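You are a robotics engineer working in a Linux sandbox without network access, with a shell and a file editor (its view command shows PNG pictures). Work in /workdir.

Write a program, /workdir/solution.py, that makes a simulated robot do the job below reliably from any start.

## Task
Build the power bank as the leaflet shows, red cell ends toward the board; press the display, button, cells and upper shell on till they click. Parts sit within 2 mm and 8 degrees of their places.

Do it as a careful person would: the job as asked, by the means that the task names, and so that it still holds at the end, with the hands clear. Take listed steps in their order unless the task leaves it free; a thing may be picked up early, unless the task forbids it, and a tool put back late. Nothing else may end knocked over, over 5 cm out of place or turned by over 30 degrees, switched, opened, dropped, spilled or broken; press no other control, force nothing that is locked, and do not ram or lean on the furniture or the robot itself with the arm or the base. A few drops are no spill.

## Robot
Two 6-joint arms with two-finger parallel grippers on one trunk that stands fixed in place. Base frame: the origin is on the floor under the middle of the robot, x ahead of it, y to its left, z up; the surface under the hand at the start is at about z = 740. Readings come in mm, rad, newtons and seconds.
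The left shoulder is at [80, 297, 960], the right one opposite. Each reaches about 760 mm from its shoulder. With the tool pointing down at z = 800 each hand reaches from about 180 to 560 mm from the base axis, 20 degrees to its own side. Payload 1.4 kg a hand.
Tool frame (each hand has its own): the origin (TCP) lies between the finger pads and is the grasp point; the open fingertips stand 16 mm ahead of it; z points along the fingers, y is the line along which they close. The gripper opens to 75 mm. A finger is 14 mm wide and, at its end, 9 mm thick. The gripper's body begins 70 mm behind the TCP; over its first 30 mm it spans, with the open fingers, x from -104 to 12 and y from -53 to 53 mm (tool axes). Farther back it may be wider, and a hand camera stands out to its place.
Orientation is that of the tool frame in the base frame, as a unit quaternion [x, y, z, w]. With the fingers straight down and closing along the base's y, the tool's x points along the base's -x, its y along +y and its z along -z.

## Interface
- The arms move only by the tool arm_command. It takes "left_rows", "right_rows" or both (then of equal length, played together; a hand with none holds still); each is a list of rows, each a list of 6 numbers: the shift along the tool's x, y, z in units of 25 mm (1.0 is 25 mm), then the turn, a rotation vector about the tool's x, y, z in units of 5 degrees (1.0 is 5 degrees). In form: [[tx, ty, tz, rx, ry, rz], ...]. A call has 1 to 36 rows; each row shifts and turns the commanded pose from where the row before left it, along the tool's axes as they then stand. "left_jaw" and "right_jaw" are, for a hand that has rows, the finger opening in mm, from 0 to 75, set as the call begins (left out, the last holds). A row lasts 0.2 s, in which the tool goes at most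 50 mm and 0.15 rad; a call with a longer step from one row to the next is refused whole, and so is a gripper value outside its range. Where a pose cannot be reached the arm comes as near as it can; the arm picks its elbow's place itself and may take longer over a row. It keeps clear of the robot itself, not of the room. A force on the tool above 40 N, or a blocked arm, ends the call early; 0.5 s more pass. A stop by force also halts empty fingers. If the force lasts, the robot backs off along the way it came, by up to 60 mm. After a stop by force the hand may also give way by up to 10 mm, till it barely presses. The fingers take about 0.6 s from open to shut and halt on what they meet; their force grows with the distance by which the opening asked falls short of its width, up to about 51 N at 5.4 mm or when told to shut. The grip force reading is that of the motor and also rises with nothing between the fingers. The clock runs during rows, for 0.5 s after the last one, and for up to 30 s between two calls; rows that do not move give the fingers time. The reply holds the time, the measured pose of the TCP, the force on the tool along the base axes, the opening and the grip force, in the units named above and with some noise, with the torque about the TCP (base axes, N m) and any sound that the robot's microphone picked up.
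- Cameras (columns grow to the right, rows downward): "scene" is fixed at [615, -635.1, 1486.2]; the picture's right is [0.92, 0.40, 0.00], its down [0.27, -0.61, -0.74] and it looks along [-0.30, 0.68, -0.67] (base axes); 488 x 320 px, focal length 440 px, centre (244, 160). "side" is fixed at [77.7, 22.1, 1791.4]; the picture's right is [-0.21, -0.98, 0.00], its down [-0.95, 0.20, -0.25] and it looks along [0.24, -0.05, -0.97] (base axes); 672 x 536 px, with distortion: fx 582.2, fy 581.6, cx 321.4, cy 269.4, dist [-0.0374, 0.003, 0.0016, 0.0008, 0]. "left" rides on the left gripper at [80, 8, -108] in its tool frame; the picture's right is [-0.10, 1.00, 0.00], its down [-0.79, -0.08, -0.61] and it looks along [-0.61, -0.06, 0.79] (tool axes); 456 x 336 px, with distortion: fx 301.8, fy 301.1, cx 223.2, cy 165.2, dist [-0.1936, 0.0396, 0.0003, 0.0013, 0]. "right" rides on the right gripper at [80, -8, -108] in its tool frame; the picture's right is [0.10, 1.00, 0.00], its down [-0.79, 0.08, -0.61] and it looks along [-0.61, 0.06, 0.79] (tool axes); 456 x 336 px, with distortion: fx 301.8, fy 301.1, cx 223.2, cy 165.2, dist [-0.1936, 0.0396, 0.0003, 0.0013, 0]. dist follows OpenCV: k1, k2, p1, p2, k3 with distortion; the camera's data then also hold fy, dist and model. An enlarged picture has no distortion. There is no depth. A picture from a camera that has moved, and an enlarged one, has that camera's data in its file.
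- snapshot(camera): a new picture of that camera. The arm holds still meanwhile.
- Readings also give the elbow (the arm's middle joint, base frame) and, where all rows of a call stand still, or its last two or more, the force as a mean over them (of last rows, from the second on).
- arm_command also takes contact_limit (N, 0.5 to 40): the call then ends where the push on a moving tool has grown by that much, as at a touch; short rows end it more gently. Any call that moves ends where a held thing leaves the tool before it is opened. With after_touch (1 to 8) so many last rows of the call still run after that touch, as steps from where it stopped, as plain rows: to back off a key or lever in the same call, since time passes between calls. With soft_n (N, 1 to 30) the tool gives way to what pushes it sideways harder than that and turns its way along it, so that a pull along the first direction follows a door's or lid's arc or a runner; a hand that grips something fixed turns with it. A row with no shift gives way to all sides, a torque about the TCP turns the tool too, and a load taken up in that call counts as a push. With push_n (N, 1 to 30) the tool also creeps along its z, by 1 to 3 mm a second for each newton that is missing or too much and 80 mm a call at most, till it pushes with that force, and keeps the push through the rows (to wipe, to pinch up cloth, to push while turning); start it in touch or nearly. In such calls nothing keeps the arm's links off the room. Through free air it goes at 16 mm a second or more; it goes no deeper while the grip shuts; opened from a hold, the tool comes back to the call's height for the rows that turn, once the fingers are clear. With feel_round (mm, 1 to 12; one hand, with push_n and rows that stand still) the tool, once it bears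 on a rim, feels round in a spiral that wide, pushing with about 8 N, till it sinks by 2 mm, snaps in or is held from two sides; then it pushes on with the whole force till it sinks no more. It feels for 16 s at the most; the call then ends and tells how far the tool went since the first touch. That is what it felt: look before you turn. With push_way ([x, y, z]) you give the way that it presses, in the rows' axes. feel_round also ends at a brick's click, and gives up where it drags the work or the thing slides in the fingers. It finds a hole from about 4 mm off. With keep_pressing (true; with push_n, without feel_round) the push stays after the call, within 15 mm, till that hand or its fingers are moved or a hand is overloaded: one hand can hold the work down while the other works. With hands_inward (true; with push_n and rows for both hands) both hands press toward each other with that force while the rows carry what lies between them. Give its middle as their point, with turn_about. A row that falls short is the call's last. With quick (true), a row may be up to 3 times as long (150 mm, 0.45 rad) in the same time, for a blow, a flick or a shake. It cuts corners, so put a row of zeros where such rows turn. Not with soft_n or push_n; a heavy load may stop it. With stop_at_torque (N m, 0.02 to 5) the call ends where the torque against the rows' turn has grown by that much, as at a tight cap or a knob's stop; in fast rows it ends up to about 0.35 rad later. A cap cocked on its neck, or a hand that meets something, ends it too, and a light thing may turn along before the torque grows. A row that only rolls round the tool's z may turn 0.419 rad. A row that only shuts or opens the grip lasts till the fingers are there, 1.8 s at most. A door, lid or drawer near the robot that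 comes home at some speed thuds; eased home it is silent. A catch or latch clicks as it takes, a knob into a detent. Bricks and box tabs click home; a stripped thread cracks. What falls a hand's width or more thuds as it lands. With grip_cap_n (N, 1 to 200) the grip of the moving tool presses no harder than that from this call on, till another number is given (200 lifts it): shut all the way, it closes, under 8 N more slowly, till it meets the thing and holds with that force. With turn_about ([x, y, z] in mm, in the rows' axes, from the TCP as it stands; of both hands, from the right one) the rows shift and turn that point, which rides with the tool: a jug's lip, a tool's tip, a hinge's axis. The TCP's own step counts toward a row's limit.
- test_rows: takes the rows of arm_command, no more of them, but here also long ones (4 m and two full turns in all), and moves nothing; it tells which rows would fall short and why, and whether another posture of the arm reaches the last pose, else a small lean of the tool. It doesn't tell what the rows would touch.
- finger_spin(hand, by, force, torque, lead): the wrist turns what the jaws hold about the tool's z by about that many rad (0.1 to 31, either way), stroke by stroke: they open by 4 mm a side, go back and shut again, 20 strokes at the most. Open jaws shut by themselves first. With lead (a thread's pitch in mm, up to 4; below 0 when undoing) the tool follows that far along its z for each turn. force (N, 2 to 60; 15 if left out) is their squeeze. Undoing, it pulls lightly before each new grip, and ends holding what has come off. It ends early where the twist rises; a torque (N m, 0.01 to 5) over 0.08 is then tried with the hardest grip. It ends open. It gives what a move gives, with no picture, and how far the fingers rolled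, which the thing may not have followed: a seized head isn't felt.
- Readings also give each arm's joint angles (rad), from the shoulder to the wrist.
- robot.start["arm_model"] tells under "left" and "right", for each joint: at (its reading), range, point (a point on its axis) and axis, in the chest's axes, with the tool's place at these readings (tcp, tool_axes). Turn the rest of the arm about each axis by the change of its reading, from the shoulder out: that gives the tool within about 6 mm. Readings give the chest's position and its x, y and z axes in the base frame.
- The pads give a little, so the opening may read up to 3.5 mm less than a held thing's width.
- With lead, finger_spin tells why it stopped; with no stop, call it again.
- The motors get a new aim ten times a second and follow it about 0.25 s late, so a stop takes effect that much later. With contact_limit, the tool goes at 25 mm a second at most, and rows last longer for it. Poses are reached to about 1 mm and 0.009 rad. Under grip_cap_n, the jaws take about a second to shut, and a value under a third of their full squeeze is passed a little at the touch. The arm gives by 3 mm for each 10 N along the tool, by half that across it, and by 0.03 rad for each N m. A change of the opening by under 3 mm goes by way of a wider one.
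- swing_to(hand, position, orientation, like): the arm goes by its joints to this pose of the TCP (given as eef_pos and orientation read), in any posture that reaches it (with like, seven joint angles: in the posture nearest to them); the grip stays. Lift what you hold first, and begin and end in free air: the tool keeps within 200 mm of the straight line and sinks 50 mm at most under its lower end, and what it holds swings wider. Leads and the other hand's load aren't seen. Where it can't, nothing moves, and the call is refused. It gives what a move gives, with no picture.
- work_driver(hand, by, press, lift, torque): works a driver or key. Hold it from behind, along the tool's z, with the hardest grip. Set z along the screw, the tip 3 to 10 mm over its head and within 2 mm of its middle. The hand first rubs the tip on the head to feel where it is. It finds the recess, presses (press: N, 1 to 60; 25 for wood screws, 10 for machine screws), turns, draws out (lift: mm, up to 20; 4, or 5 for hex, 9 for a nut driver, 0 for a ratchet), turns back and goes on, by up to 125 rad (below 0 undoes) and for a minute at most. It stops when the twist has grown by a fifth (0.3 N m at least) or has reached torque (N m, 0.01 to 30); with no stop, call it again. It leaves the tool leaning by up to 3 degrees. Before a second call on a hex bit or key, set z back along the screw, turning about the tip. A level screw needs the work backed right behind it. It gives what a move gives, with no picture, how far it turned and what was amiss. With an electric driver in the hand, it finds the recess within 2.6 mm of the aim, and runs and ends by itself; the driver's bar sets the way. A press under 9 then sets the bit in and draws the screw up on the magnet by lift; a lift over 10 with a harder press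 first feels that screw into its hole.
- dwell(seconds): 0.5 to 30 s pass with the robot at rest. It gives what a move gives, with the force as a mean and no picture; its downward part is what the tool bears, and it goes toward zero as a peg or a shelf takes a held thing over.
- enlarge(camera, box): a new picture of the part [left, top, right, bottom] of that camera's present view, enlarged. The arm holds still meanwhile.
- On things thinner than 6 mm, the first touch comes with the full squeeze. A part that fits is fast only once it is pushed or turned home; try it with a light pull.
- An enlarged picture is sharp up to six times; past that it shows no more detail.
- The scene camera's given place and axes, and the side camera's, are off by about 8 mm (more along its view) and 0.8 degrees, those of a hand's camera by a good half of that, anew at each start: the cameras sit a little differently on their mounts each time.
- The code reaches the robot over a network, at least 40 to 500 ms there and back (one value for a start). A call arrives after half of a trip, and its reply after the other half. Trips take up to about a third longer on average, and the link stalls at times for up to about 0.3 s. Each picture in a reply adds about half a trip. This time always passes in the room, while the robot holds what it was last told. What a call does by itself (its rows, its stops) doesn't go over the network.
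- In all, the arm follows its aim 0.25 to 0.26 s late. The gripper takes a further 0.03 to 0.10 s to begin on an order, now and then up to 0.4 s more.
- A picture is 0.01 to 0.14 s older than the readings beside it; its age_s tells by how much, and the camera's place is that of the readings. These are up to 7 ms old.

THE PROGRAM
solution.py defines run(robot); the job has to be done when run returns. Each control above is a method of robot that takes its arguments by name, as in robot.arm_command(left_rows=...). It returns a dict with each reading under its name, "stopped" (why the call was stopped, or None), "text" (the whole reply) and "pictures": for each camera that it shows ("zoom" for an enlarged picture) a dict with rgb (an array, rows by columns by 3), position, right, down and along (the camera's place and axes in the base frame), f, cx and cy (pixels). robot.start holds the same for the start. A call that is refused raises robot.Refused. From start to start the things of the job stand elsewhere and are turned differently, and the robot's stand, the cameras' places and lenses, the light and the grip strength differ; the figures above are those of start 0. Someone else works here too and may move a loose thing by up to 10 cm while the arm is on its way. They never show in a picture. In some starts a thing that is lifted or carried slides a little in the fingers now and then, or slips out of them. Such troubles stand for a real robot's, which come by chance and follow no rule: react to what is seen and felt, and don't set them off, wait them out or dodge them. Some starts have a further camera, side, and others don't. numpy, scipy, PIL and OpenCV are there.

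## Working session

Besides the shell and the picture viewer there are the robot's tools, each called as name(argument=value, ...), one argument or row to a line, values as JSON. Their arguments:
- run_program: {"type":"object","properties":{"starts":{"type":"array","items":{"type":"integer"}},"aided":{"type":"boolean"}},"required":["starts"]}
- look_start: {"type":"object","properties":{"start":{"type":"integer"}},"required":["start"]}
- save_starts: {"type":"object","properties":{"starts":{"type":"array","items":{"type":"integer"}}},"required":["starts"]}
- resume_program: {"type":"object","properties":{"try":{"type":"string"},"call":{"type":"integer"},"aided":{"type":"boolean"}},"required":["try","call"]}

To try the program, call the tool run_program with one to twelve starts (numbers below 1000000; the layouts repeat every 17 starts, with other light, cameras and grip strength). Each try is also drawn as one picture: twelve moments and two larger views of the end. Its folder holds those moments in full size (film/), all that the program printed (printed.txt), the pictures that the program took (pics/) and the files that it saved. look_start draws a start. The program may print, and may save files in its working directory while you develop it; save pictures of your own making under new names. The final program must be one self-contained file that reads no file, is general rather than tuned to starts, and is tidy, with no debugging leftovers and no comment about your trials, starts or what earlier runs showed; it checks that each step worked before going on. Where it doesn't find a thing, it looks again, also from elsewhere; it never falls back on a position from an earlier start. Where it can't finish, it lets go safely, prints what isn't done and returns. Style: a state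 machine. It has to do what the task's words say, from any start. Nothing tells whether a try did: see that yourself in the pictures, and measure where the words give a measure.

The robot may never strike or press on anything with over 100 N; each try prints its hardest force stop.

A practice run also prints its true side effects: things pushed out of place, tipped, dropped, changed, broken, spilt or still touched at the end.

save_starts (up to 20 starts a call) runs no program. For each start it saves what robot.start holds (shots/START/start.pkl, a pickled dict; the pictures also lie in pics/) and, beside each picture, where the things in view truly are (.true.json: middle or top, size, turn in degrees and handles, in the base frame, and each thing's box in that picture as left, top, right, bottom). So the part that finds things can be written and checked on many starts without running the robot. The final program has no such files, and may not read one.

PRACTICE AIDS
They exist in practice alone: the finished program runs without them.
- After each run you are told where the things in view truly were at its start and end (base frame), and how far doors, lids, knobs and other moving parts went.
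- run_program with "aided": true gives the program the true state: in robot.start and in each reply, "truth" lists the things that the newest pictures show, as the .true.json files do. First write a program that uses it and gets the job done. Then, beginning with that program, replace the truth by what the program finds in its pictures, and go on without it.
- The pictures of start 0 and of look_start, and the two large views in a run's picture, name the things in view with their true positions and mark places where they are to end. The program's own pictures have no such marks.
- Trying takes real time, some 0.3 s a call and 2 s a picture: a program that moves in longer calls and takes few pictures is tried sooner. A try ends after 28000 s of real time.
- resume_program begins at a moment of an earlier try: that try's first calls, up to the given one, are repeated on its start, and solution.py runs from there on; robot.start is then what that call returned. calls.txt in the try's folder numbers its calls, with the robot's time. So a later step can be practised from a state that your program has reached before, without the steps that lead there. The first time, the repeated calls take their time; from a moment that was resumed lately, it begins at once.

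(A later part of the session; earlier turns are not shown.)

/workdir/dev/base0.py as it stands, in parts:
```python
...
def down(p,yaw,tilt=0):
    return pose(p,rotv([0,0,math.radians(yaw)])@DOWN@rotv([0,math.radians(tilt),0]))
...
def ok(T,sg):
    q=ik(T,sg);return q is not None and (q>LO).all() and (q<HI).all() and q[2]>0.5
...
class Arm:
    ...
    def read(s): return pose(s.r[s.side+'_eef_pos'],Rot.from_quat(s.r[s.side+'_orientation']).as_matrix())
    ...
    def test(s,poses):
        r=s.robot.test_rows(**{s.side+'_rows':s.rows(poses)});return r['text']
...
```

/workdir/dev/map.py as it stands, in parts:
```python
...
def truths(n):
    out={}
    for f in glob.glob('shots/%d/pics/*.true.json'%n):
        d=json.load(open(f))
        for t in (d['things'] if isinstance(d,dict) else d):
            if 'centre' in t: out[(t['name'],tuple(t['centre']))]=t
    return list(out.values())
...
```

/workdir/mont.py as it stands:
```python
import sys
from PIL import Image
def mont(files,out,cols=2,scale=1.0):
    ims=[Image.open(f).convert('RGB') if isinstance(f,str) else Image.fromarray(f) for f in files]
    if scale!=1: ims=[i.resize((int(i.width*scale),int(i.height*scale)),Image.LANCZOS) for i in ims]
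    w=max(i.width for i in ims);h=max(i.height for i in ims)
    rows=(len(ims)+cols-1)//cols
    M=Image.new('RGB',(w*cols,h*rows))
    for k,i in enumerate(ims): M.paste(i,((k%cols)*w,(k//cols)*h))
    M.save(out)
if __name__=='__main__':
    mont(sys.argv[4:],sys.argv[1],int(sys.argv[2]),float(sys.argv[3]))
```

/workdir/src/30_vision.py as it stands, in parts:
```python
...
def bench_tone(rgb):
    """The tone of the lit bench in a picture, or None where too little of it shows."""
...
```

View /workdir/tmp/a.png

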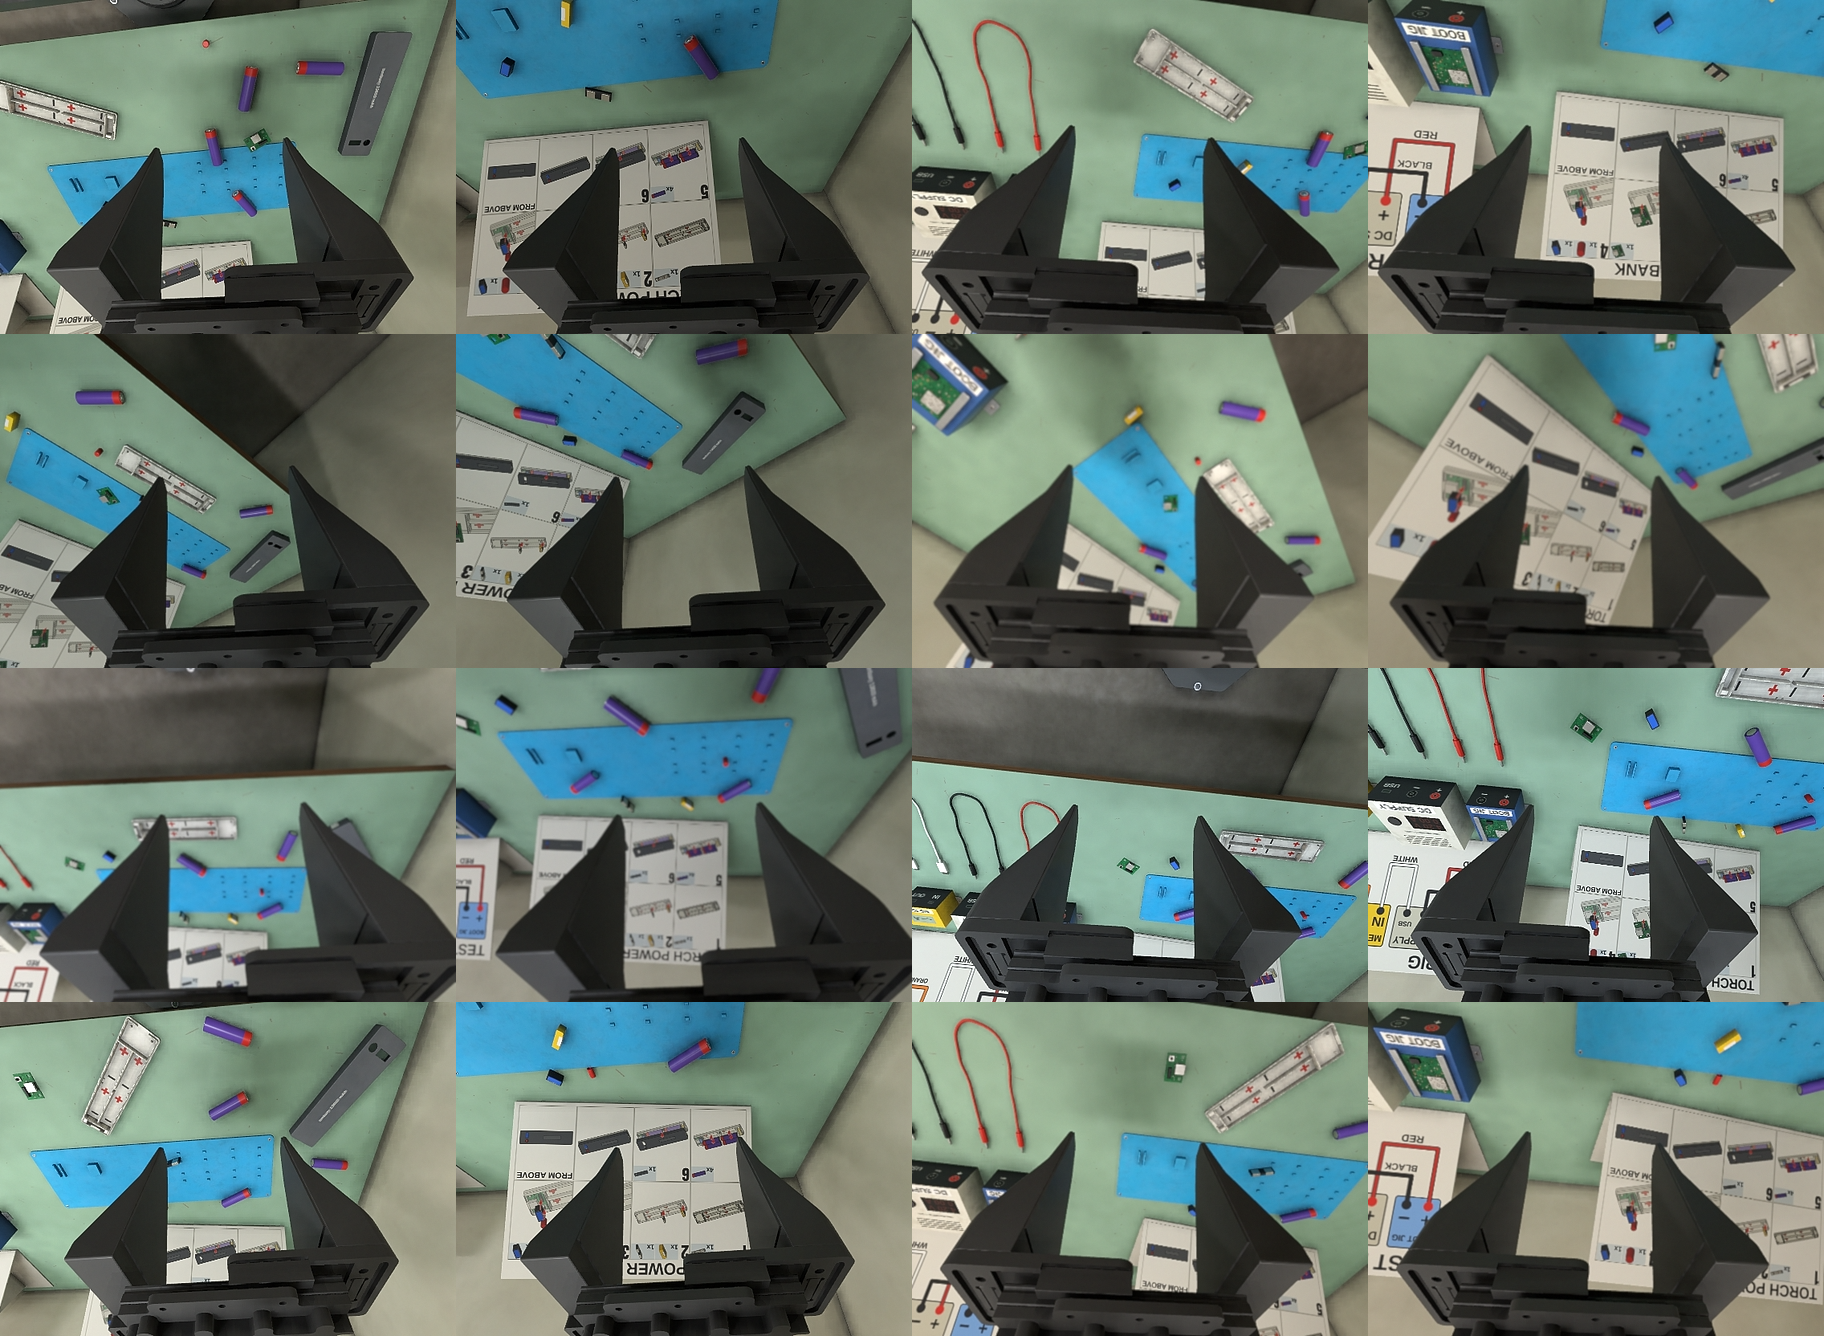

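```bash
cd /workdir && cat dev/k2.py dev/k3.py dev/a4.py dev/b1.py; python3 dev/k2.py 2>&1 | tail -20; python3 - <<'E'
import pickle
L=pickle.load(open('runs/013_start25/log.pkl','rb'))
for t in L[0][2]: print(t)
print(L[1][3]['text'])
E
```

```text
exec(open('dev/lib.py').read())
B={};exec(open('dev/base0.py').read(),B);fk=B['fk']
L=pickle.load(open('runs/007_start14/log.pkl','rb'))
bal,out=pickle.load(open('dev/f1.pkl','rb'))
MT={'left':untwist(np.array([2.78,3.61,-7.07,-.21*DEG,1.26*DEG,-.21*DEG])),'right':untwist(np.array([-.74,4.8,2.94,0,.33*DEG,.08*DEG]))}
def qread(r,side,sg):
    a=r[side+'_joint angles'];return np.array([-sg*a[0],a[1],a[3],a[4],-sg*(a[5]-math.pi/2),-sg*a[6]])
obs=[];TR={}
for n,i,T in out:
    e=L[i];sg=1 if e[1]=='left' else -1;name=e[2].split('/')[0];t=[x for x in L[0][3]['truth']+e[6] if x['name']==name][0]
    if n=='cell': t=dict(t,centre=[510,177,752],yaw=91)
    TR[n]=truth_pose(t)
    obs.append((n,e[1],sg,qread(e[5],e[1],sg),inv(MT[e[1]])@mount(sg)@inv(campose(e[3]))@T))
def grav(q,sg):
    # gravity moment arms of a mass near the hand about each joint
    T=fk(q,sg);c=apply(T,[-30,0,-100]);out=[]
    for j in range(6):
        d=q.copy();d[j]+=1e-4;out.append((apply(fk(d,sg),[-30,0,-100])[2]-c[2])/1e-4)
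    return np.array(out)/300
for side in('right','left'):
  O=[o for o in obs if o[1]==side];G=[grav(o[3],o[2]) for o in O]
  for model in('off','off+sag','off+tool','off+sag+tool','off+sag+tool+gain'):
    def res(x,raw=False):
        r=[]
        for (n,_,sg,q,M),g in zip(O,G):
            d=x[:6]+('sag' in model)*x[6:12]*g+('gain' in model)*x[18:24]*(q-[0,.7,1.6,.8,0,0])
            T=fk(q+d,sg)@untwist(x[12:18]*('tool' in model))@M;e=twist(inv(TR[n])@T)
            w=np.array([1,1,1,60,60,60.])
            if n=='cell':w[3]=0
            if n=='button':w[3:]=0
            if n in('upper',):w*=.1
            r.append(e*w)
        r=np.array(r)
        return r if raw else np.r_[r.ravel(),x/np.r_[[.1]*12,5,5,5,.1,.1,.1,[.05]*6]]
    s=least_squares(res,np.zeros(24),loss='soft_l1');r=res(s.x,True)
    print(side,len(O),model,'mad',np.median(abs(r),0)*1.48,'\n   off',(s.x[:6]*1000).round(),'sag',(s.x[6:12]*1000).round(),'tool',s.x[12:18]*[1,1,1,1e3,1e3,1e3],'gain',(s.x[18:]*1000).round())
exec(open('dev/lib.py').read())
B={};exec(open('dev/base0.py').read(),B);fk=B['fk'];ik=B['ik']
def qread(r,side,sg):
    a=r[side+'_joint angles'];return np.array([-sg*a[0],a[1],a[3],a[4],-sg*(a[5]-math.pi/2),-sg*a[6]])
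def jac(q,sg):
    T=fk(q,sg);J=[]
    for j in range(6):
        d=q.copy();d[j]+=1e-5;U=fk(d,sg);J.append(np.r_[U[:3,3]-T[:3,3],rotvec(U@inv(T))]/1e-5)
    return np.array(J).T
for run in sys.argv[1:]:
  L=pickle.load(open(glob.glob('runs/%s*/log.pkl'%run)[0],'rb'));D=[];prev={}
  for e in L:
    if e[0]!='move':continue
    side=e[1];sg=1 if side=='left' else -1;r=e[3];q=qread(r,side,sg);qc=ik(e[2],sg)
    J=jac(q,sg);tau=J.T@np.r_[np.array(r[side+'_force'])/1000,r[side+'_torque']]
    D.append((qc-q,tau,np.sign(qc-prev.get(side,qc)),side,q));prev[side]=qc
  for side in('right','left'):
    E=np.array([d[0] for d in D if d[3]==side])*1000;Tq=np.array([d[1] for d in D if d[3]==side]);S=np.array([d[2] for d in D if d[3]==side])
    if len(E)<20:continue
    A=np.c_[Tq,np.ones(len(E))];c=np.linalg.lstsq(A,E,rcond=None)[0]
    print(run,side,len(E),'err mean',E.mean(0),'sd',E.std(0),'\ntau mean',Tq.mean(0),'sd',Tq.std(0),'res',(E-A@c).std(0));print(c.T.round(1))
    if run=='007':
        for e,t,s in list(zip(E,Tq,S))[:22]:print(e.round(),t,s)
exec(open('dev/lib.py').read())
B={};exec(open('dev/base0.py').read(),B)
L=pickle.load(open(sys.argv[1]+'/log.pkl','rb'))
pics=[e for e in L if e[0]=='pic']
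def qread(r,side='right',sg=-1):
    a=r[side+'_joint angles'];return np.array([-sg*a[0],a[1],a[3],a[4],-sg*(a[5]-math.pi/2),-sg*a[6]])
MT=untwist(np.array([-.74,4.8,2.94,0,.33*DEG,.08*DEG]));eye=inv(MT)@mount(-1)
FS=Shape([(UNKNOWN,x) for _,x in m_fingers(P['fingers'],75)]);oth=[(FS,np.eye(4))]
sh=Shape(m_lower(P['lower']));bal=bench_tone(pics[0][3]['rgb'])
S=pose((277,0,740),rot(Z*-75*DEG))
T=inv(B['fk'](qread(pics[0][5]),-1))@S;p=Picture(pics[0][3],bal,eye)
s,T=slide_shape(p,sh,T,oth,reach=30);f=fit_shape([p],sh,T,[5,5,5,.1,.1,.1],oth,reaches=(10,8,6,4,3,2));T=f.T;print(f.support)
out=[];prev=B['fk'](qread(pics[0][5]),-1)
for e in pics[1:]:
    R=B['fk'](qread(e[5]),-1);p=Picture(e[3],bal,eye)
    f=fit_shape([p],sh,inv(R)@prev@T,[5,5,5,.1,.1,.1],oth,reaches=(12,8,4,2,2));T=f.T;prev=R
    out.append((e[2],e[4],R,S@inv(T),f.support))
pickle.dump(out,open('dev/a4.pkl','wb'))
tip=shift(z=16)
def err(c,t): return np.r_[(t@tip)[:3,3]-(c@tip)[:3,3],rotvec(t@inv(c))*1000]
for tag in sorted(set(o[0] for o in out)):
    E=np.array([err(o[1],o[3]) for o in out if o[0]==tag]);Er=np.array([err(o[2],o[3]) for o in out if o[0]==tag])
    print(tag,'mean',E.mean(0).round(1),'sd',E.std(0),'true-read sd',Er.std(0)[:3],min(o[4] for o in out if o[0]==tag).__round__(2))
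    if tag.endswith('a'):Ea=E
    else: print('   b-a mean',(E-Ea).mean(0).round(1),'sd',(E-Ea).std(0))
exec(open('dev/lib.py').read())
d='runs/008_start14/pics/'
lst=[(4,75),(5,75),(8,50),(9,50),(11,25),(12,25),(13,25),(16,10),(17,10),(18,10),(20,0),(21,0),(22,0)]
fs=sorted(glob.glob(d+'*_zoom.png'))[:26]
W=[75,75,50,50,25,25,25,10,10,10,0,0,0]*2
views=[]
for h,sg in enumerate((1,-1)):
    ds=[loadpic(f) for f in fs[13*h:13*h+13]];bal=bench_tone(ds[0]['rgb'])
    for x,w in zip(ds,W): views.append((Picture(x,bal,mount(sg)),h,(w+0.,),()))
poses=[]
for h in(0,1):
    v=[x for x in views if x[1]==h];sh=Shape(m_fingers(P['fingers'],25))
    s,T=slide_shape(v[5][0],sh,np.eye(4),reach=30);print(s,twist(T));poses.append(T)
p=P['fingers'];sig={k:(2 if k in('f1','b1','zk','zq','b0') else .5) for k in p if k!='f0'}
use=[v for v in views if v[2][0]>0]
poses=bundle(m_fingers,p,sig,use,poses,[5,5,5,.01,.01,.01],reaches=(16,12,8,6,4,3,3,2,2))
for T in poses:print(twist(T)*[1,1,1,57,57,57])
saveP()
mont([draw(v[0],[(Shape(m_fingers(p,*v[2])),poses[v[1]])]) for v in [views[i] for i in(0,1,6,9,12,14,19,22)]],'tmp/a.png',4,1)
def undist(d):
    K=np.array([[d['f'],0,d['cx']],[0,d.get('fy',d['f']),d['cy']],[0,0,1]]);K2=K.copy();K2[1,1]=K[0,0]
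    return dict(d,rgb=cv2.undistort(np.asarray(d['rgb']),K,np.array(d.get('dist',[0]*5),float),None,K2))
sh=Shape(m_fingers(p,75));R=[]
for f in sorted(glob.glob('shots/*/start.pkl')):
    st=pickle.load(open(f,'rb'))
    for side,sg in(('left',1),('right',-1)):
        d=undist(st['pictures'][side]);bal=bench_tone(d['rgb'])
        if bal is None:continue
        pic=Picture(d,bal,mount(sg));s,T=slide_shape(pic,sh,np.eye(4),reach=20)
        ft=fit_shape([pic],sh,T,[5,5,5,.008,.008,.008],reaches=(8,5,3,2),prior=np.eye(4))
        if ft.support>.6:R.append(twist(inv(mount(sg))@ft.T@mount(sg)).tolist()+twist(ft.T).tolist())
R=np.array(R)*np.tile([1,1,1,57,57,57],2);print(len(R),R.mean(0),R.std(0),sep='\n')
right 35 off mad [3.37 1.32 2.12 0.87 0.97 0.4 ] 
   off [ 28. -13.  20. -45.  32. -59.] sag [0. 0. 0. 0. 0. 0.] tool [0. 0. 0. 0. 0. 0.] gain [0. 0. 0. 0. 0. 0.]
right 35 off+sag mad [3.75 1.49 1.82 0.92 0.93 0.37] 
   off [ 28. -26.  42. -43.  33. -59.] sag [  0. -13.  35. -39.  47.  -1.] tool [0. 0. 0. 0. 0. 0.] gain [0. 0. 0. 0. 0. 0.]
right 35 off+tool mad [3.03 1.46 1.71 0.38 0.73 0.32] 
   off [ 28. -12.  25. -55.  31. -39.] sag [ 0. -0.  0.  0. -0. -0.] tool [ -1.25  -0.95  -1.65   7.27  15.19 -19.93] gain [0. 0. 0. 0. 0. 0.]
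right 35 off+sag+tool mad [2.87 1.25 1.97 0.37 0.71 0.32] 
   off [ 28. -23.  39. -53.  32. -39.] sag [  0.  -9.  20. -13.  34.  -0.] tool [ -1.28  -0.97  -1.15   7.16  14.84 -19.58] gain [0. 0. 0. 0. 0. 0.]
right 35 off+sag+tool+gain mad [2.31 1.56 1.65 0.44 0.74 0.31] 
   off [ 21. -16.  56. -65.  31. -39.] sag [  0.  -6.  34. -31.  51.   1.] tool [ -1.18  -0.95  -3.85   6.99  15.34 -20.26] gain [ 12. -20. -15.  -2.  12.  -1.]
left 19 off mad [0.61 0.46 0.71 0.   0.22 0.05] 
   off [11.  1. -7. 17. 23. 34.] sag [0. 0. 0. 0. 0. 0.] tool [0. 0. 0. 0. 0. 0.] gain [0. 0. 0. 0. 0. 0.]
left 19 off+sag mad [0.7  0.34 0.49 0.   0.1  0.05] 
   off [ 12.  12. -31.  33.  26.  35.] sag [  0.   0.  -5. -73. 148.   0.] tool [0. 0. 0. 0. 0. 0.] gain [0. 0. 0. 0. 0. 0.]
left 19 off+tool mad [0.63 0.57 1.04 0.   0.1  0.05] 
   off [ 11.   1. -13.  25.  24.  23.] sag [ 0. -0. -0.  0. -0. -0.] tool [ 0.99  0.83  0.88  3.46 16.17  8.13] gain [0. 0. 0. 0. 0. 0.]
left 19 off+sag+tool mad [0.38 0.34 0.37 0.   0.14 0.03] 
   off [ 12.  -6. -28.  37.  25.  24.] sag [ -0.  -7.  -4. -73.  48.  -0.] tool [ 0.65  0.93  2.58  5.08 15.55  7.33] gain [0. 0. 0. 0. 0. 0.]
left 19 off+sag+tool+gain mad [0.3  0.3  0.43 0.   0.12 0.05] 
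   off [  9.   4. -33.  39.  23.  25.] sag [  0.  -3.  -4. -27.   8.  -0.] tool [ 0.8   1.07  1.17  7.92 17.02  5.81] gain [ -8.  -5.  -6. -13.   9.  -4.]
{'name': 'white lower shell', 'centre': [281.0, 8.0, 747.0], 'size': [188.0, 49.0, 15.0], 'yaw': 138.0, 'tilt': 0, 'foot_top_z': [740.0, 755.0]}
{'name': 'black contact bar', 'centre': [430.0, 59.0, 751.0], 'size': [5.0, 41.0, 16.0], 'yaw': -163.0, 'tilt': 0, 'foot_top_z': [743.0, 759.0]}
{'name': 'yellow torch module', 'centre': [487.0, 1.0, 751.0], 'size': [9.0, 28.0, 17.0], 'yaw': -129.0, 'tilt': 0, 'foot_top_z': [743.0, 760.0]}
{'name': 'green charger board', 'centre': [275.0, -132.0, 744.0], 'size': [27.0, 40.0, 8.0], 'yaw': 92.0, 'tilt': 0, 'foot_top_z': [740.0, 748.0]}
{'name': 'blue charge display', 'centre': [549.0, -37.0, 749.0], 'size': [11.0, 22.0, 14.0], 'yaw': 136.0, 'tilt': 9, 'foot_top_z': [740.0, 758.0]}
{'name': 'red button cap', 'centre': [548.0, 22.0, 744.0], 'size': [9.0, 9.0, 15.0], 'yaw': 92.0, 'tilt': 90, 'foot_top_z': [739.0, 750.0]}
{'name': 'purple cell', 'centre': [328.0, 174.0, 749.0], 'size': [65.0, 18.0, 18.0], 'yaw': 116.0, 'tilt': 0, 'foot_top_z': [740.0, 758.0]}
{'name': 'purple cell', 'centre': [224.0, 181.0, 749.0], 'size': [65.0, 18.0, 18.0], 'yaw': 68.0, 'tilt': 0, 'foot_top_z': [740.0, 758.0]}
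{'name': 'purple cell', 'centre': [528.0, 177.0, 752.0], 'size': [65.0, 18.0, 18.0], 'yaw': 120.0, 'tilt': 0, 'foot_top_z': [743.0, 761.0]}
{'name': 'purple cell', 'centre': [457.0, 354.0, 749.0], 'size': [65.0, 18.0, 18.0], 'yaw': 80.0, 'tilt': 0, 'foot_top_z': [740.0, 758.0]}
{'name': 'grey upper shell', 'centre': [322.0, 347.0, 748.0], 'size': [188.0, 49.0, 16.0], 'yaw': 146.0, 'tilt': 0, 'foot_top_z': [740.0, 756.0]}
{'name': 'red test lead', 'centre': [320.0, -410.0, 743.0], 'corners': [[259.0, -387.0, 742.0], [257.0, -435.0, 742.0], [406.0, -442.0, 745.0], [406.0, -378.0, 745.0]], 'top_z': 745.0}
{'name': 'red banana plug', 'centre': [430.0, -378.0, 745.0], 'size': [10.0, 10.0, 51.0], 'yaw': -90.0, 'tilt': 90, 'foot_top_z': [740.0, 750.0]}
{'name': 'red banana plug', 'centre': [430.0, -442.0, 745.0], 'size': [10.0, 10.0, 51.0], 'yaw': -90.0, 'tilt': 90, 'foot_top_z': [740.0, 750.0]}
{'name': 'leaflet', 'centre': [710.0, 66.0, 873.0], 'size': [420.0, 193.0, 265.0], 'yaw': -96.0, 'tilt': 0, 'foot_top_z': [740.0, 1005.0]}
time_s: 1.0
left_eef_pos: [243.4, 268.5, 1010.0]
left_orientation: [-0.002, 1.0, -0.003, 0.005]
left_force: [3.3, -1.9, 3.6]
left_torque: [-0.06, -0.11, 0.12]
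left_width: 75.0
left_grasp_force: 0.1
left_joint angles: [0.134, -0.164, 0.0, 1.855, 1.438, 1.566, 0.138]
left_elbow: [36.7, 304.2, 1222.3]
right_eef_pos: [292.1, -411.0, 949.8]
right_orientation: [0.0, 1.0, -0.009, -0.01]
right_force: [1.0, 0.3, -0.4]
right_torque: [-0.03, 0.01, -0.01]
right_width: 74.9
right_grasp_force: 0.1
right_joint angles: [-0.368, 0.115, 0.0, 1.822, 1.215, 1.595, -0.367]
right_elbow: [106.3, -318.0, 1223.5]
chest position: [-0.5, 1.1, 958.9]
chest axes: [[1.0, 0.0, 0.0], [0.0, 1.0, 0.0], [0.0, 0.0, 1.0]]
```

```bash
cd /workdir && python3 - <<'E'
exec(open('dev/map.py').read().split("if __name__")[0])
for n in range(17):
    tr=truths(n)
    print(n,' '.join('%s(%d,%d,%d)%d%s'%(NAMES[t['name']][:3],*t['centre'][:2],t['foot_top_z'][0]-740,t['yaw'],'/%d'%t['tilt'] if t['tilt'] else '') for t in tr if t['name'] in NAMES and 'cell' not in t['name']), [(t['centre'][:2],t['yaw']) for t in tr if t['name']=='leaflet'])
E
cat runs/013_start25/calls.txt | head -5; grep -rh "robot's body" runs/*/printed.txt | head -3
```

```text
0 low(291,-83,0)-114 bar(553,36,0)0/95 tor(435,43,3)63 boa(380,233,0)-154/6 dis(491,-74,3)47 but(223,167,0)-58 upp(329,409,0)-6 []
1 low(349,-147,0)-82 bar(502,121,3)-130 tor(544,15,3)-92 boa(604,-37,0)-24/5 dis(598,15,0)51/9 but(548,122,3)-168 upp(417,357,0)21 []
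2 low(315,25,0)-90 bar(371,-212,0)-145 tor(345,-143,0)169 boa(487,-149,3)101 dis(509,67,3)-28 but(574,-143,0)50 upp(284,285,0)-68 []
3 low(306,31,0)90 bar(277,-243,0)-81 tor(456,-238,0)-101 boa(243,76,0)-87 dis(273,-109,0)-74 but(391,-38,3)-22 upp(331,304,0)93 [([706.0, 80.0], -86.0)]
4 low(429,41,0)-131 bar(477,-11,3)106 tor(300,-179,0)48 boa(458,-85,3)-76 dis(649,-68,0)169 but(360,-63,0)35 upp(657,209,0)147 [([721.0, -208.0], -129.0)]
5 low(339,1,0)75 bar(260,-150,0)-30 tor(539,-29,3)-134 boa(388,-184,3)-36/16 dis(650,51,3)99 but(280,-266,0)-46 upp(565,208,0)45 [([754.0, -164.0], -145.0)]
6 low(436,67,0)90 bar(701,23,0)-71/6 tor(703,143,0)-48 boa(524,-189,0)149 dis(498,-98,0)129 but(604,210,3)13 upp(513,384,0)34 []
7 low(465,50,0)136 bar(347,-94,0)-102 tor(321,-12,0)81 boa(383,15,0)-40 dis(383,-263,3)126 but(349,-393,0)-60 upp(555,165,0)43 [([759.0, -259.0], -148.0)]
8 low(281,8,0)138 bar(430,59,3)-163 tor(487,1,3)-129 boa(275,-132,0)92 dis(549,-37,0)136/9 but(548,22,-1)92/90 upp(322,347,0)146 []
9 low(300,45,0)121 bar(502,-288,0)-160 tor(498,103,3)-92 boa(446,-47,3)-14 dis(511,207,3)-73 but(424,-312,0)-39 upp(337,312,0)-89 []
10 low(339,-6,0)-1 bar(547,93,3)-178 tor(405,158,0)-10 boa(322,67,0)76 dis(349,-78,0)-58 but(513,39,3)-163 upp(353,340,0)89 []
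11 low(434,11,0)-134 bar(678,-113,0)-10 tor(323,-88,0)55 boa(553,-222,0)104/6 dis(478,-77,3)-40 but(598,-81,3)119 upp(508,187,0)-133 []
12 low(295,-72,0)-94 bar(446,87,0)125 tor(493,111,0)20 boa(317,-237,0)-103 dis(394,-321,0)-167 but(593,26,3)90 upp(614,190,0)-143 [([756.0, -162.0], -130.0)]
13 low(328,-134,0)-136 bar(263,-94,0)160 tor(478,-199,3)49 boa(225,-345,0)-104 dis(450,-160,3)-73 but(589,-104,3)24 upp(581,121,0)14 [([593.0, -398.0], -150.0)]
14 low(277,0,0)-75 bar(465,-266,0)173 tor(327,-134,0)-68 boa(457,-31,3)-139 dis(324,-251,0)149 but(470,275,0)-52 upp(306,238,0)67 [([691.0, 32.0], -90.0)]
15 low(491,150,0)85 bar(704,-41,0)-45/6 tor(489,2,0)-134 boa(606,48,3)-80 dis(595,142,3)130 but(639,110,3)-109 upp(412,424,0)118 []
16 low(275,-23,0)-101 bar(421,-160,0)79/90 tor(203,141,0)102 boa(533,82,0)-164 dis(494,185,0)-108/12 but(249,158,0)-49 upp(301,327,0)44 []
1 1.0 s swing_to
2 2.2 s swing_to
3 3.7 s arm_command
4 3.9 s enlarge
5 4.0 s enlarge
white lower shell -50 right hand would fall short: row 9 (row 9: the arm would meet the robot's body; short by 6.0 mm and 0.0 rad; no clear posture reaches the last pose fr
white lower shell -50 right hand would fall short: row 9 (row 9: the arm would meet the robot's body; short by 6.0 mm and 0.0 rad; no clear posture reaches the last pose fr
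white lower shell -50 right hand would fall short: row 9 (row 9: the arm would meet the robot's body; short by 6.0 mm and 0.0 rad; no clear posture reaches the last pose fr
```

```bash
cd /workdir && cat > dev/e6.py <<'E'
import re
def run(robot):
  out=[]
  try:
    a=Arm(robot,'left')
    a.r=robot.swing_to(hand='left',position=[380,200,900],orientation=[0,1,0,0]);a.cmd=down([380,200,900],0)
    for z in(756,830):
     for tilt in((-45,-20,0,35) if z==756 else (0,)):
      for y in(-200,-100,0,100,200,300,400):
        for yaw in(-140,-110,-80,-50,-20,10,40,70,100):
            xs=np.arange(440,139,-10);P=[down([x,y,z],yaw,tilt) for x in xs]
            k=[i for i,T in enumerate(P) if ok(T,1)]
            if len(k)<3:continue
            t=a.test([P[i] for i in k]);out.append((z,tilt,y,yaw,xs[k],t))
  finally: pickle.dump(out,open('log.pkl','wb'))
E
cat dev/base0.py dev/e6.py > solution.py
```

```text
(no output)
```

run_program(
  starts=[14],
)

```text
start 14: the program ran to its end; ended at 46 s after 248 calls; force stops 0; side effects: none; picture: runs/014_start14/film.png
truly, at the start (base frame, mm): white lower shell middle [277.0, 0.0, 747.0], turned -75.0 degrees; black contact bar middle [465.0, -266.0, 748.0], turned 173.0 degrees; yellow torch module middle [327.0, -134.0, 748.0], turned -68.0 degrees; green charger board middle [457.0, -31.0, 747.0], turned -139.0 degrees; blue charge display middle [324.0, -251.0, 747.0], turned 149.0 degrees; red button cap middle [470.0, 275.0, 748.0], turned -52.0 degrees; purple cell middle [510.0, 177.0, 752.0], turned 91.0 degrees; purple cell middle [462.0, -115.0, 752.0], turned 168.0 degrees; purple cell middle [534.0, 236.0, 752.0], turned -2.0 degrees; purple cell middle [414.0, 328.0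, 749.0], turned 106.0 degrees; grey upper shell middle [306.0, 238.0, 748.0], turned 67.0 degrees; red banana plug middle [430.0, -378.0, 745.0], turned -90.0 degrees; red test lead middle [320.0, -410.0, 743.0]; leaflet middle [691.0, 32.0, 873.0], turned -90.0 degrees
truly, at the end (base frame, mm): white lower shell middle [277.0, 0.0, 747.0], turned -75.0 degrees; black contact bar middle [465.0, -266.0, 748.0], turned 173.0 degrees; yellow torch module middle [327.0, -134.0, 748.0], turned -68.0 degrees; green charger board middle [457.0, -31.0, 747.0], turned -139.0 degrees; blue charge display middle [324.0, -251.0, 747.0], turned 149.0 degrees; red button cap middle [470.0, 275.0, 748.0], turned -52.0 degrees; purple cell middle [510.0, 177.0, 752.0], turned 91.0 degrees; purple cell middle [462.0, -115.0, 752.0], turned 168.0 degrees; purple cell middle [534.0, 236.0, 752.0], turned -2.0 degrees; purple cell middle [414.0, 328.0, 749.0], turned 106.0 degrees; grey upper shell middle [306.0, 238.0, 748.0], turned 67.0 degrees; leaflet middle [691.0, 32.0, 873.0], turned -90.0 degrees; red banana plug middle [430.0, -378.0, 745.0], turned -90.0 degrees; red test lead middle [320.0, -410.0, 743.0]
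```

```bash
cd /workdir && python3 - <<'E'
import pickle,re,collections
O=pickle.load(open('runs/014_start14/log.pkl','rb'))
D=collections.defaultdict(dict);why=collections.Counter()
for z,tilt,y,yaw,xs,t in O:
    m=re.search(r'rows? (\d+)[^(]*\(row (\d+): ([^;]*)',t)
    if m: why[m.group(3)]+=1;D[z,tilt,y][yaw]='%d%s'%(xs[int(m.group(2))-1],'b' if 'body' in m.group(3) else 'o')
    else: D[z,tilt,y][yaw]='<%d'%xs[-1]
print(why)
for k,v in D.items(): print(k,' '.join('%5s'%v.get(a,'') for a in(-140,-110,-80,-50,-20,10,40,70,100)))
print(O[3][5])
E
```

```text
Counter({"the arm would meet the robot's body": 141, 'the arm would meet the other arm': 94})
(756, -45, -200)  290o  400o  440o  440o  440o  310o                  
(756, -45, -100)  380o  400o  420o  440o  440o  440o  360o            
(756, -45, 0)  220b  230b  230b  250b  380o  440o  440o            
(756, -45, 100)  220b  230b  230b  250b  300b  310b  290b            
(756, -45, 200)        230b  230b  <270  300b  310b  290b  <320      
(756, -45, 300)              230b  250b  300b  310b  290b  230b      
(756, -45, 400)              <410  240b  250b  310b  290b  230b  220b
(756, -20, -200)  260o  300o  330o  330o  310o  250o                  
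(756, -20, -100)  400o  430o  440o  440o  440o  440o  400o            
(756, -20, 0)  400o  400o  410o  420o  430o  440o  440o  440o      
(756, -20, 100)  250b  240b  220b  240b  290b  290b  270b  <290      
(756, -20, 200)  240b  240b  220b  240b  290b  290b  270b  230b      
(756, -20, 300)        240b  220b  240b  290b  290b  270b  230b  230b
(756, -20, 400)              <230  220b  260b  290b  270b  230b  230b
(756, 0, -200)                                210o  260o            
(756, 0, -100)  400o  360o  340o  330o  340o  370o  400o  430o      
(756, 0, 0)  440o  440o  440o  430o  390o  370o  350o  350o      
(756, 0, 100)  270b  260o  240o  210b  180b  170b  200b  220b      
(756, 0, 200)  270b  250b  220b  210b  190b  180b  200b  220b  <270
(756, 0, 300)        250b  220b  210b  190b  200b  200b  220b  230b
(756, 0, 400)              220b  210b  180b  180b  190b  220b  230b
(756, 35, -200)                                      290o            
(756, 35, -100)  330o                          260o  310o  <330      
(756, 35, 0)  440o  360o  200o  200o  250o  200o  180b  <220      
(756, 35, 100)  440o  440o  380o  310o  160b  150b  180b  210b  <420
(756, 35, 200)  290b  250b  210b  190b  160b  150b  180b  210b  230b
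(756, 35, 300)  290b  250b  210b  190b  160b  150b  180b  210b  230b
(756, 35, 400)        250b  210b  190b  160b  <140  <140  200b  230b
(830, 0, -200)                                180o  240o            
(830, 0, -100)  380o  340o  320o  310o  330o  350o  380o  420o      
(830, 0, 0)  440o  440o  440o  410o  390o  370o  370o  390o      
(830, 0, 100)  360o  410o  390o  300o  240o  170b  200b  210b      
(830, 0, 200)  230b  230b  210b  200b  190b  170b  200b  210b  <270
(830, 0, 300)        230b  210b  200b  190b  220b  200b  210b  220b
(830, 0, 400)              210b  200b  180b  160b  200b  210b  220b
left hand would fall short: row 1, 2, 3, 4, 5, 6, 7, 8, 9, 10, 11, 12, 13, 14, 15, 16, 17, 18, 19, 20, 21, 22, 23, 24, 25, 26, 27, 28, 29, 30, 31 (row 1: the arm would meet the other arm; short by 249.0 mm and 0.681 rad; no clear posture reaches the last pose from here)
```

```bash
cd /workdir && python3 - <<'E'
exec(open('dev/lib.py').read())
for n in (17,19,21,23):
    L=pickle.load(open('runs/013_start%d/log.pkl'%n,'rb'))
    for side in('left','right'):
        print(n,side,' '.join('%s'%(np.round(b,2) if (b:=bench_tone(e[3]['rgb'])) is not None else None) for e in L if e[0]=='pic' and e[1]==side and e[2]!='fing').replace(' -','-'))
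e=[e for e in L if e[0]=='pic'][1];print({k:v for k,v in e[3].items() if k!='rgb'},e[3]['rgb'].shape)
st=pickle.load(open('shots/0/start.pkl','rb'));print({k:v for k,v in st['pictures']['left'].items() if k!='rgb'});print(st.keys())
L=pickle.load(open('runs/007_start14/log.pkl','rb'));print([(e[3]['rgb'].shape,round(e[3]['f'])) for e in L if e[0]=='pic'][:12])
print([e for e in L if e[0]=='move'][-1][3]['text'][:200],[e for e in L if e[0]=='move'][-1][3].keys())
E
```

```text
17 left [ 5.16-0.17-0.17] [ 5.07-0.17-0.17] [ 5.08-0.17-0.17] [ 4.89-0.19-0.19] [ 4.83-0.19-0.2 ] [ 5.14-0.18-0.18] [ 4.89-0.19-0.2 ] [ 4.82-0.19-0.2 ]
17 right [ 5.2 -0.16-0.17] [ 5.2 -0.16-0.17] [ 5.14-0.17-0.17] [ 5.15-0.17-0.18] [ 5.11-0.18-0.19] [ 5.2 -0.18-0.18] [ 5.21-0.17-0.18] [ 5.12-0.18-0.19]
19 left [ 5.14-0.15-0.17] [ 5.12-0.15-0.17] [ 5.03-0.15-0.17] [ 5.05-0.16-0.2 ] [ 4.99-0.16-0.2 ] [ 5.18-0.15-0.17] [ 5.04-0.17-0.2 ] [ 4.91-0.17-0.21]
19 right [ 5.15-0.17-0.16] [ 5.28-0.16-0.16] [ 5.04-0.17-0.16] [ 5.11-0.18-0.17] [ 5.09-0.17-0.16] [ 5.09-0.17-0.16] [ 5.08-0.18-0.16] [ 5.  -0.18-0.18]
21 left [ 5.09-0.2 -0.15] [ 5.01-0.2 -0.15] [ 5.15-0.19-0.15] [ 5.05-0.2 -0.16] [ 4.95-0.21-0.16] [ 5.02-0.2 -0.16] [ 4.98-0.21-0.16] [ 4.91-0.22-0.18]
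21 right [ 5.26-0.15-0.18] [ 5.29-0.15-0.18] [ 5.26-0.14-0.18] [ 5.3 -0.15-0.18] [ 5.12-0.15-0.19] [ 5.2 -0.15-0.19] [ 5.03-0.16-0.2 ] [ 5.23-0.15-0.18]
23 left [ 5.24-0.19-0.12] [ 5.16-0.18-0.12] [ 5.08-0.19-0.11] [ 5.06-0.19-0.12] [ 5.07-0.19-0.12] [ 5.23-0.19-0.11] [ 5.02-0.2 -0.12] [ 4.97-0.21-0.14]
23 right [ 5.3 -0.22-0.1 ] [ 5.27-0.22-0.1 ] [ 5.3 -0.22-0.1 ] [ 5.14-0.22-0.11] [ 5.26-0.22-0.1 ] [ 5.32-0.22-0.1 ] [ 5.27-0.22-0.1 ] [ 5.21-0.23-0.1 ]
{'position': array([ 185.9,  182.4, 1111.9]), 'right': array([0.1 , 0.99, 0.01]), 'down': array([ 0.81, -0.09,  0.58]), 'along': array([ 0.58, -0.05, -0.82]), 'f': 487.6, 'cx': 445.9, 'cy': 328.9, 'age_s': 0.034} (334, 456, 3)
{'position': array([ 218.1,  267.4, 1060.2]), 'right': array([ 0.1,  1. , -0. ]), 'down': array([ 0.77, -0.08,  0.63]), 'along': array([ 0.63, -0.06, -0.78]), 'f': 301.8, 'cx': 223.2, 'cy': 165.2, 'fy': 301.1, 'dist': array([-0.19,  0.04,  0.  ,  0.  ,  0.  ]), 'model': 'radial', 'age_s': 0.035}
dict_keys(['stopped', 'text', 'time_s', 'left_eef_pos', 'left_orientation', 'left_force', 'left_torque', 'left_width', 'left_grasp_force', 'left_joint angles', 'left_elbow', 'right_eef_pos', 'right_orientation', 'right_force', 'right_torque', 'right_width', 'right_grasp_force', 'right_joint angles', 'right_elbow', 'chest position', 'chest axes', 'pictures'])
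[((334, 456, 3), 243), ((334, 456, 3), 1011), ((334, 456, 3), 243), ((334, 456, 3), 1004), ((334, 456, 3), 243), ((334, 456, 3), 1010), ((334, 456, 3), 243), ((334, 456, 3), 1003), ((334, 456, 3), 243), ((334, 456, 3), 1015), ((334, 456, 3), 243), ((334, 456, 3), 1012)]
time_s: 243.4
left_eef_pos: [273.7, 386.7, 967.4]
left_orientation: [0.009, 0.999, -0.018, -0.03]
left_force: [-0.4, -6.6, -7.7]
left_torque: [0.31, -0.11, 0.09]
left_width: 74.7
left_grasp_force: 0.1 dict_keys(['stopped', 'text', 'time_s', 'left_eef_pos', 'left_orientation', 'left_force', 'left_torque', 'left_width', 'left_grasp_force', 'left_joint angles', 'left_elbow', 'right_eef_pos', 'right_orientation', 'right_force', 'right_torque', 'right_width', 'right_grasp_force', 'right_joint angles', 'right_elbow', "left joints allow a turn about the tool's z of", 'the left forearm leant on something, up to 9 N', 'chest position', 'chest axes', 'truth'])
```

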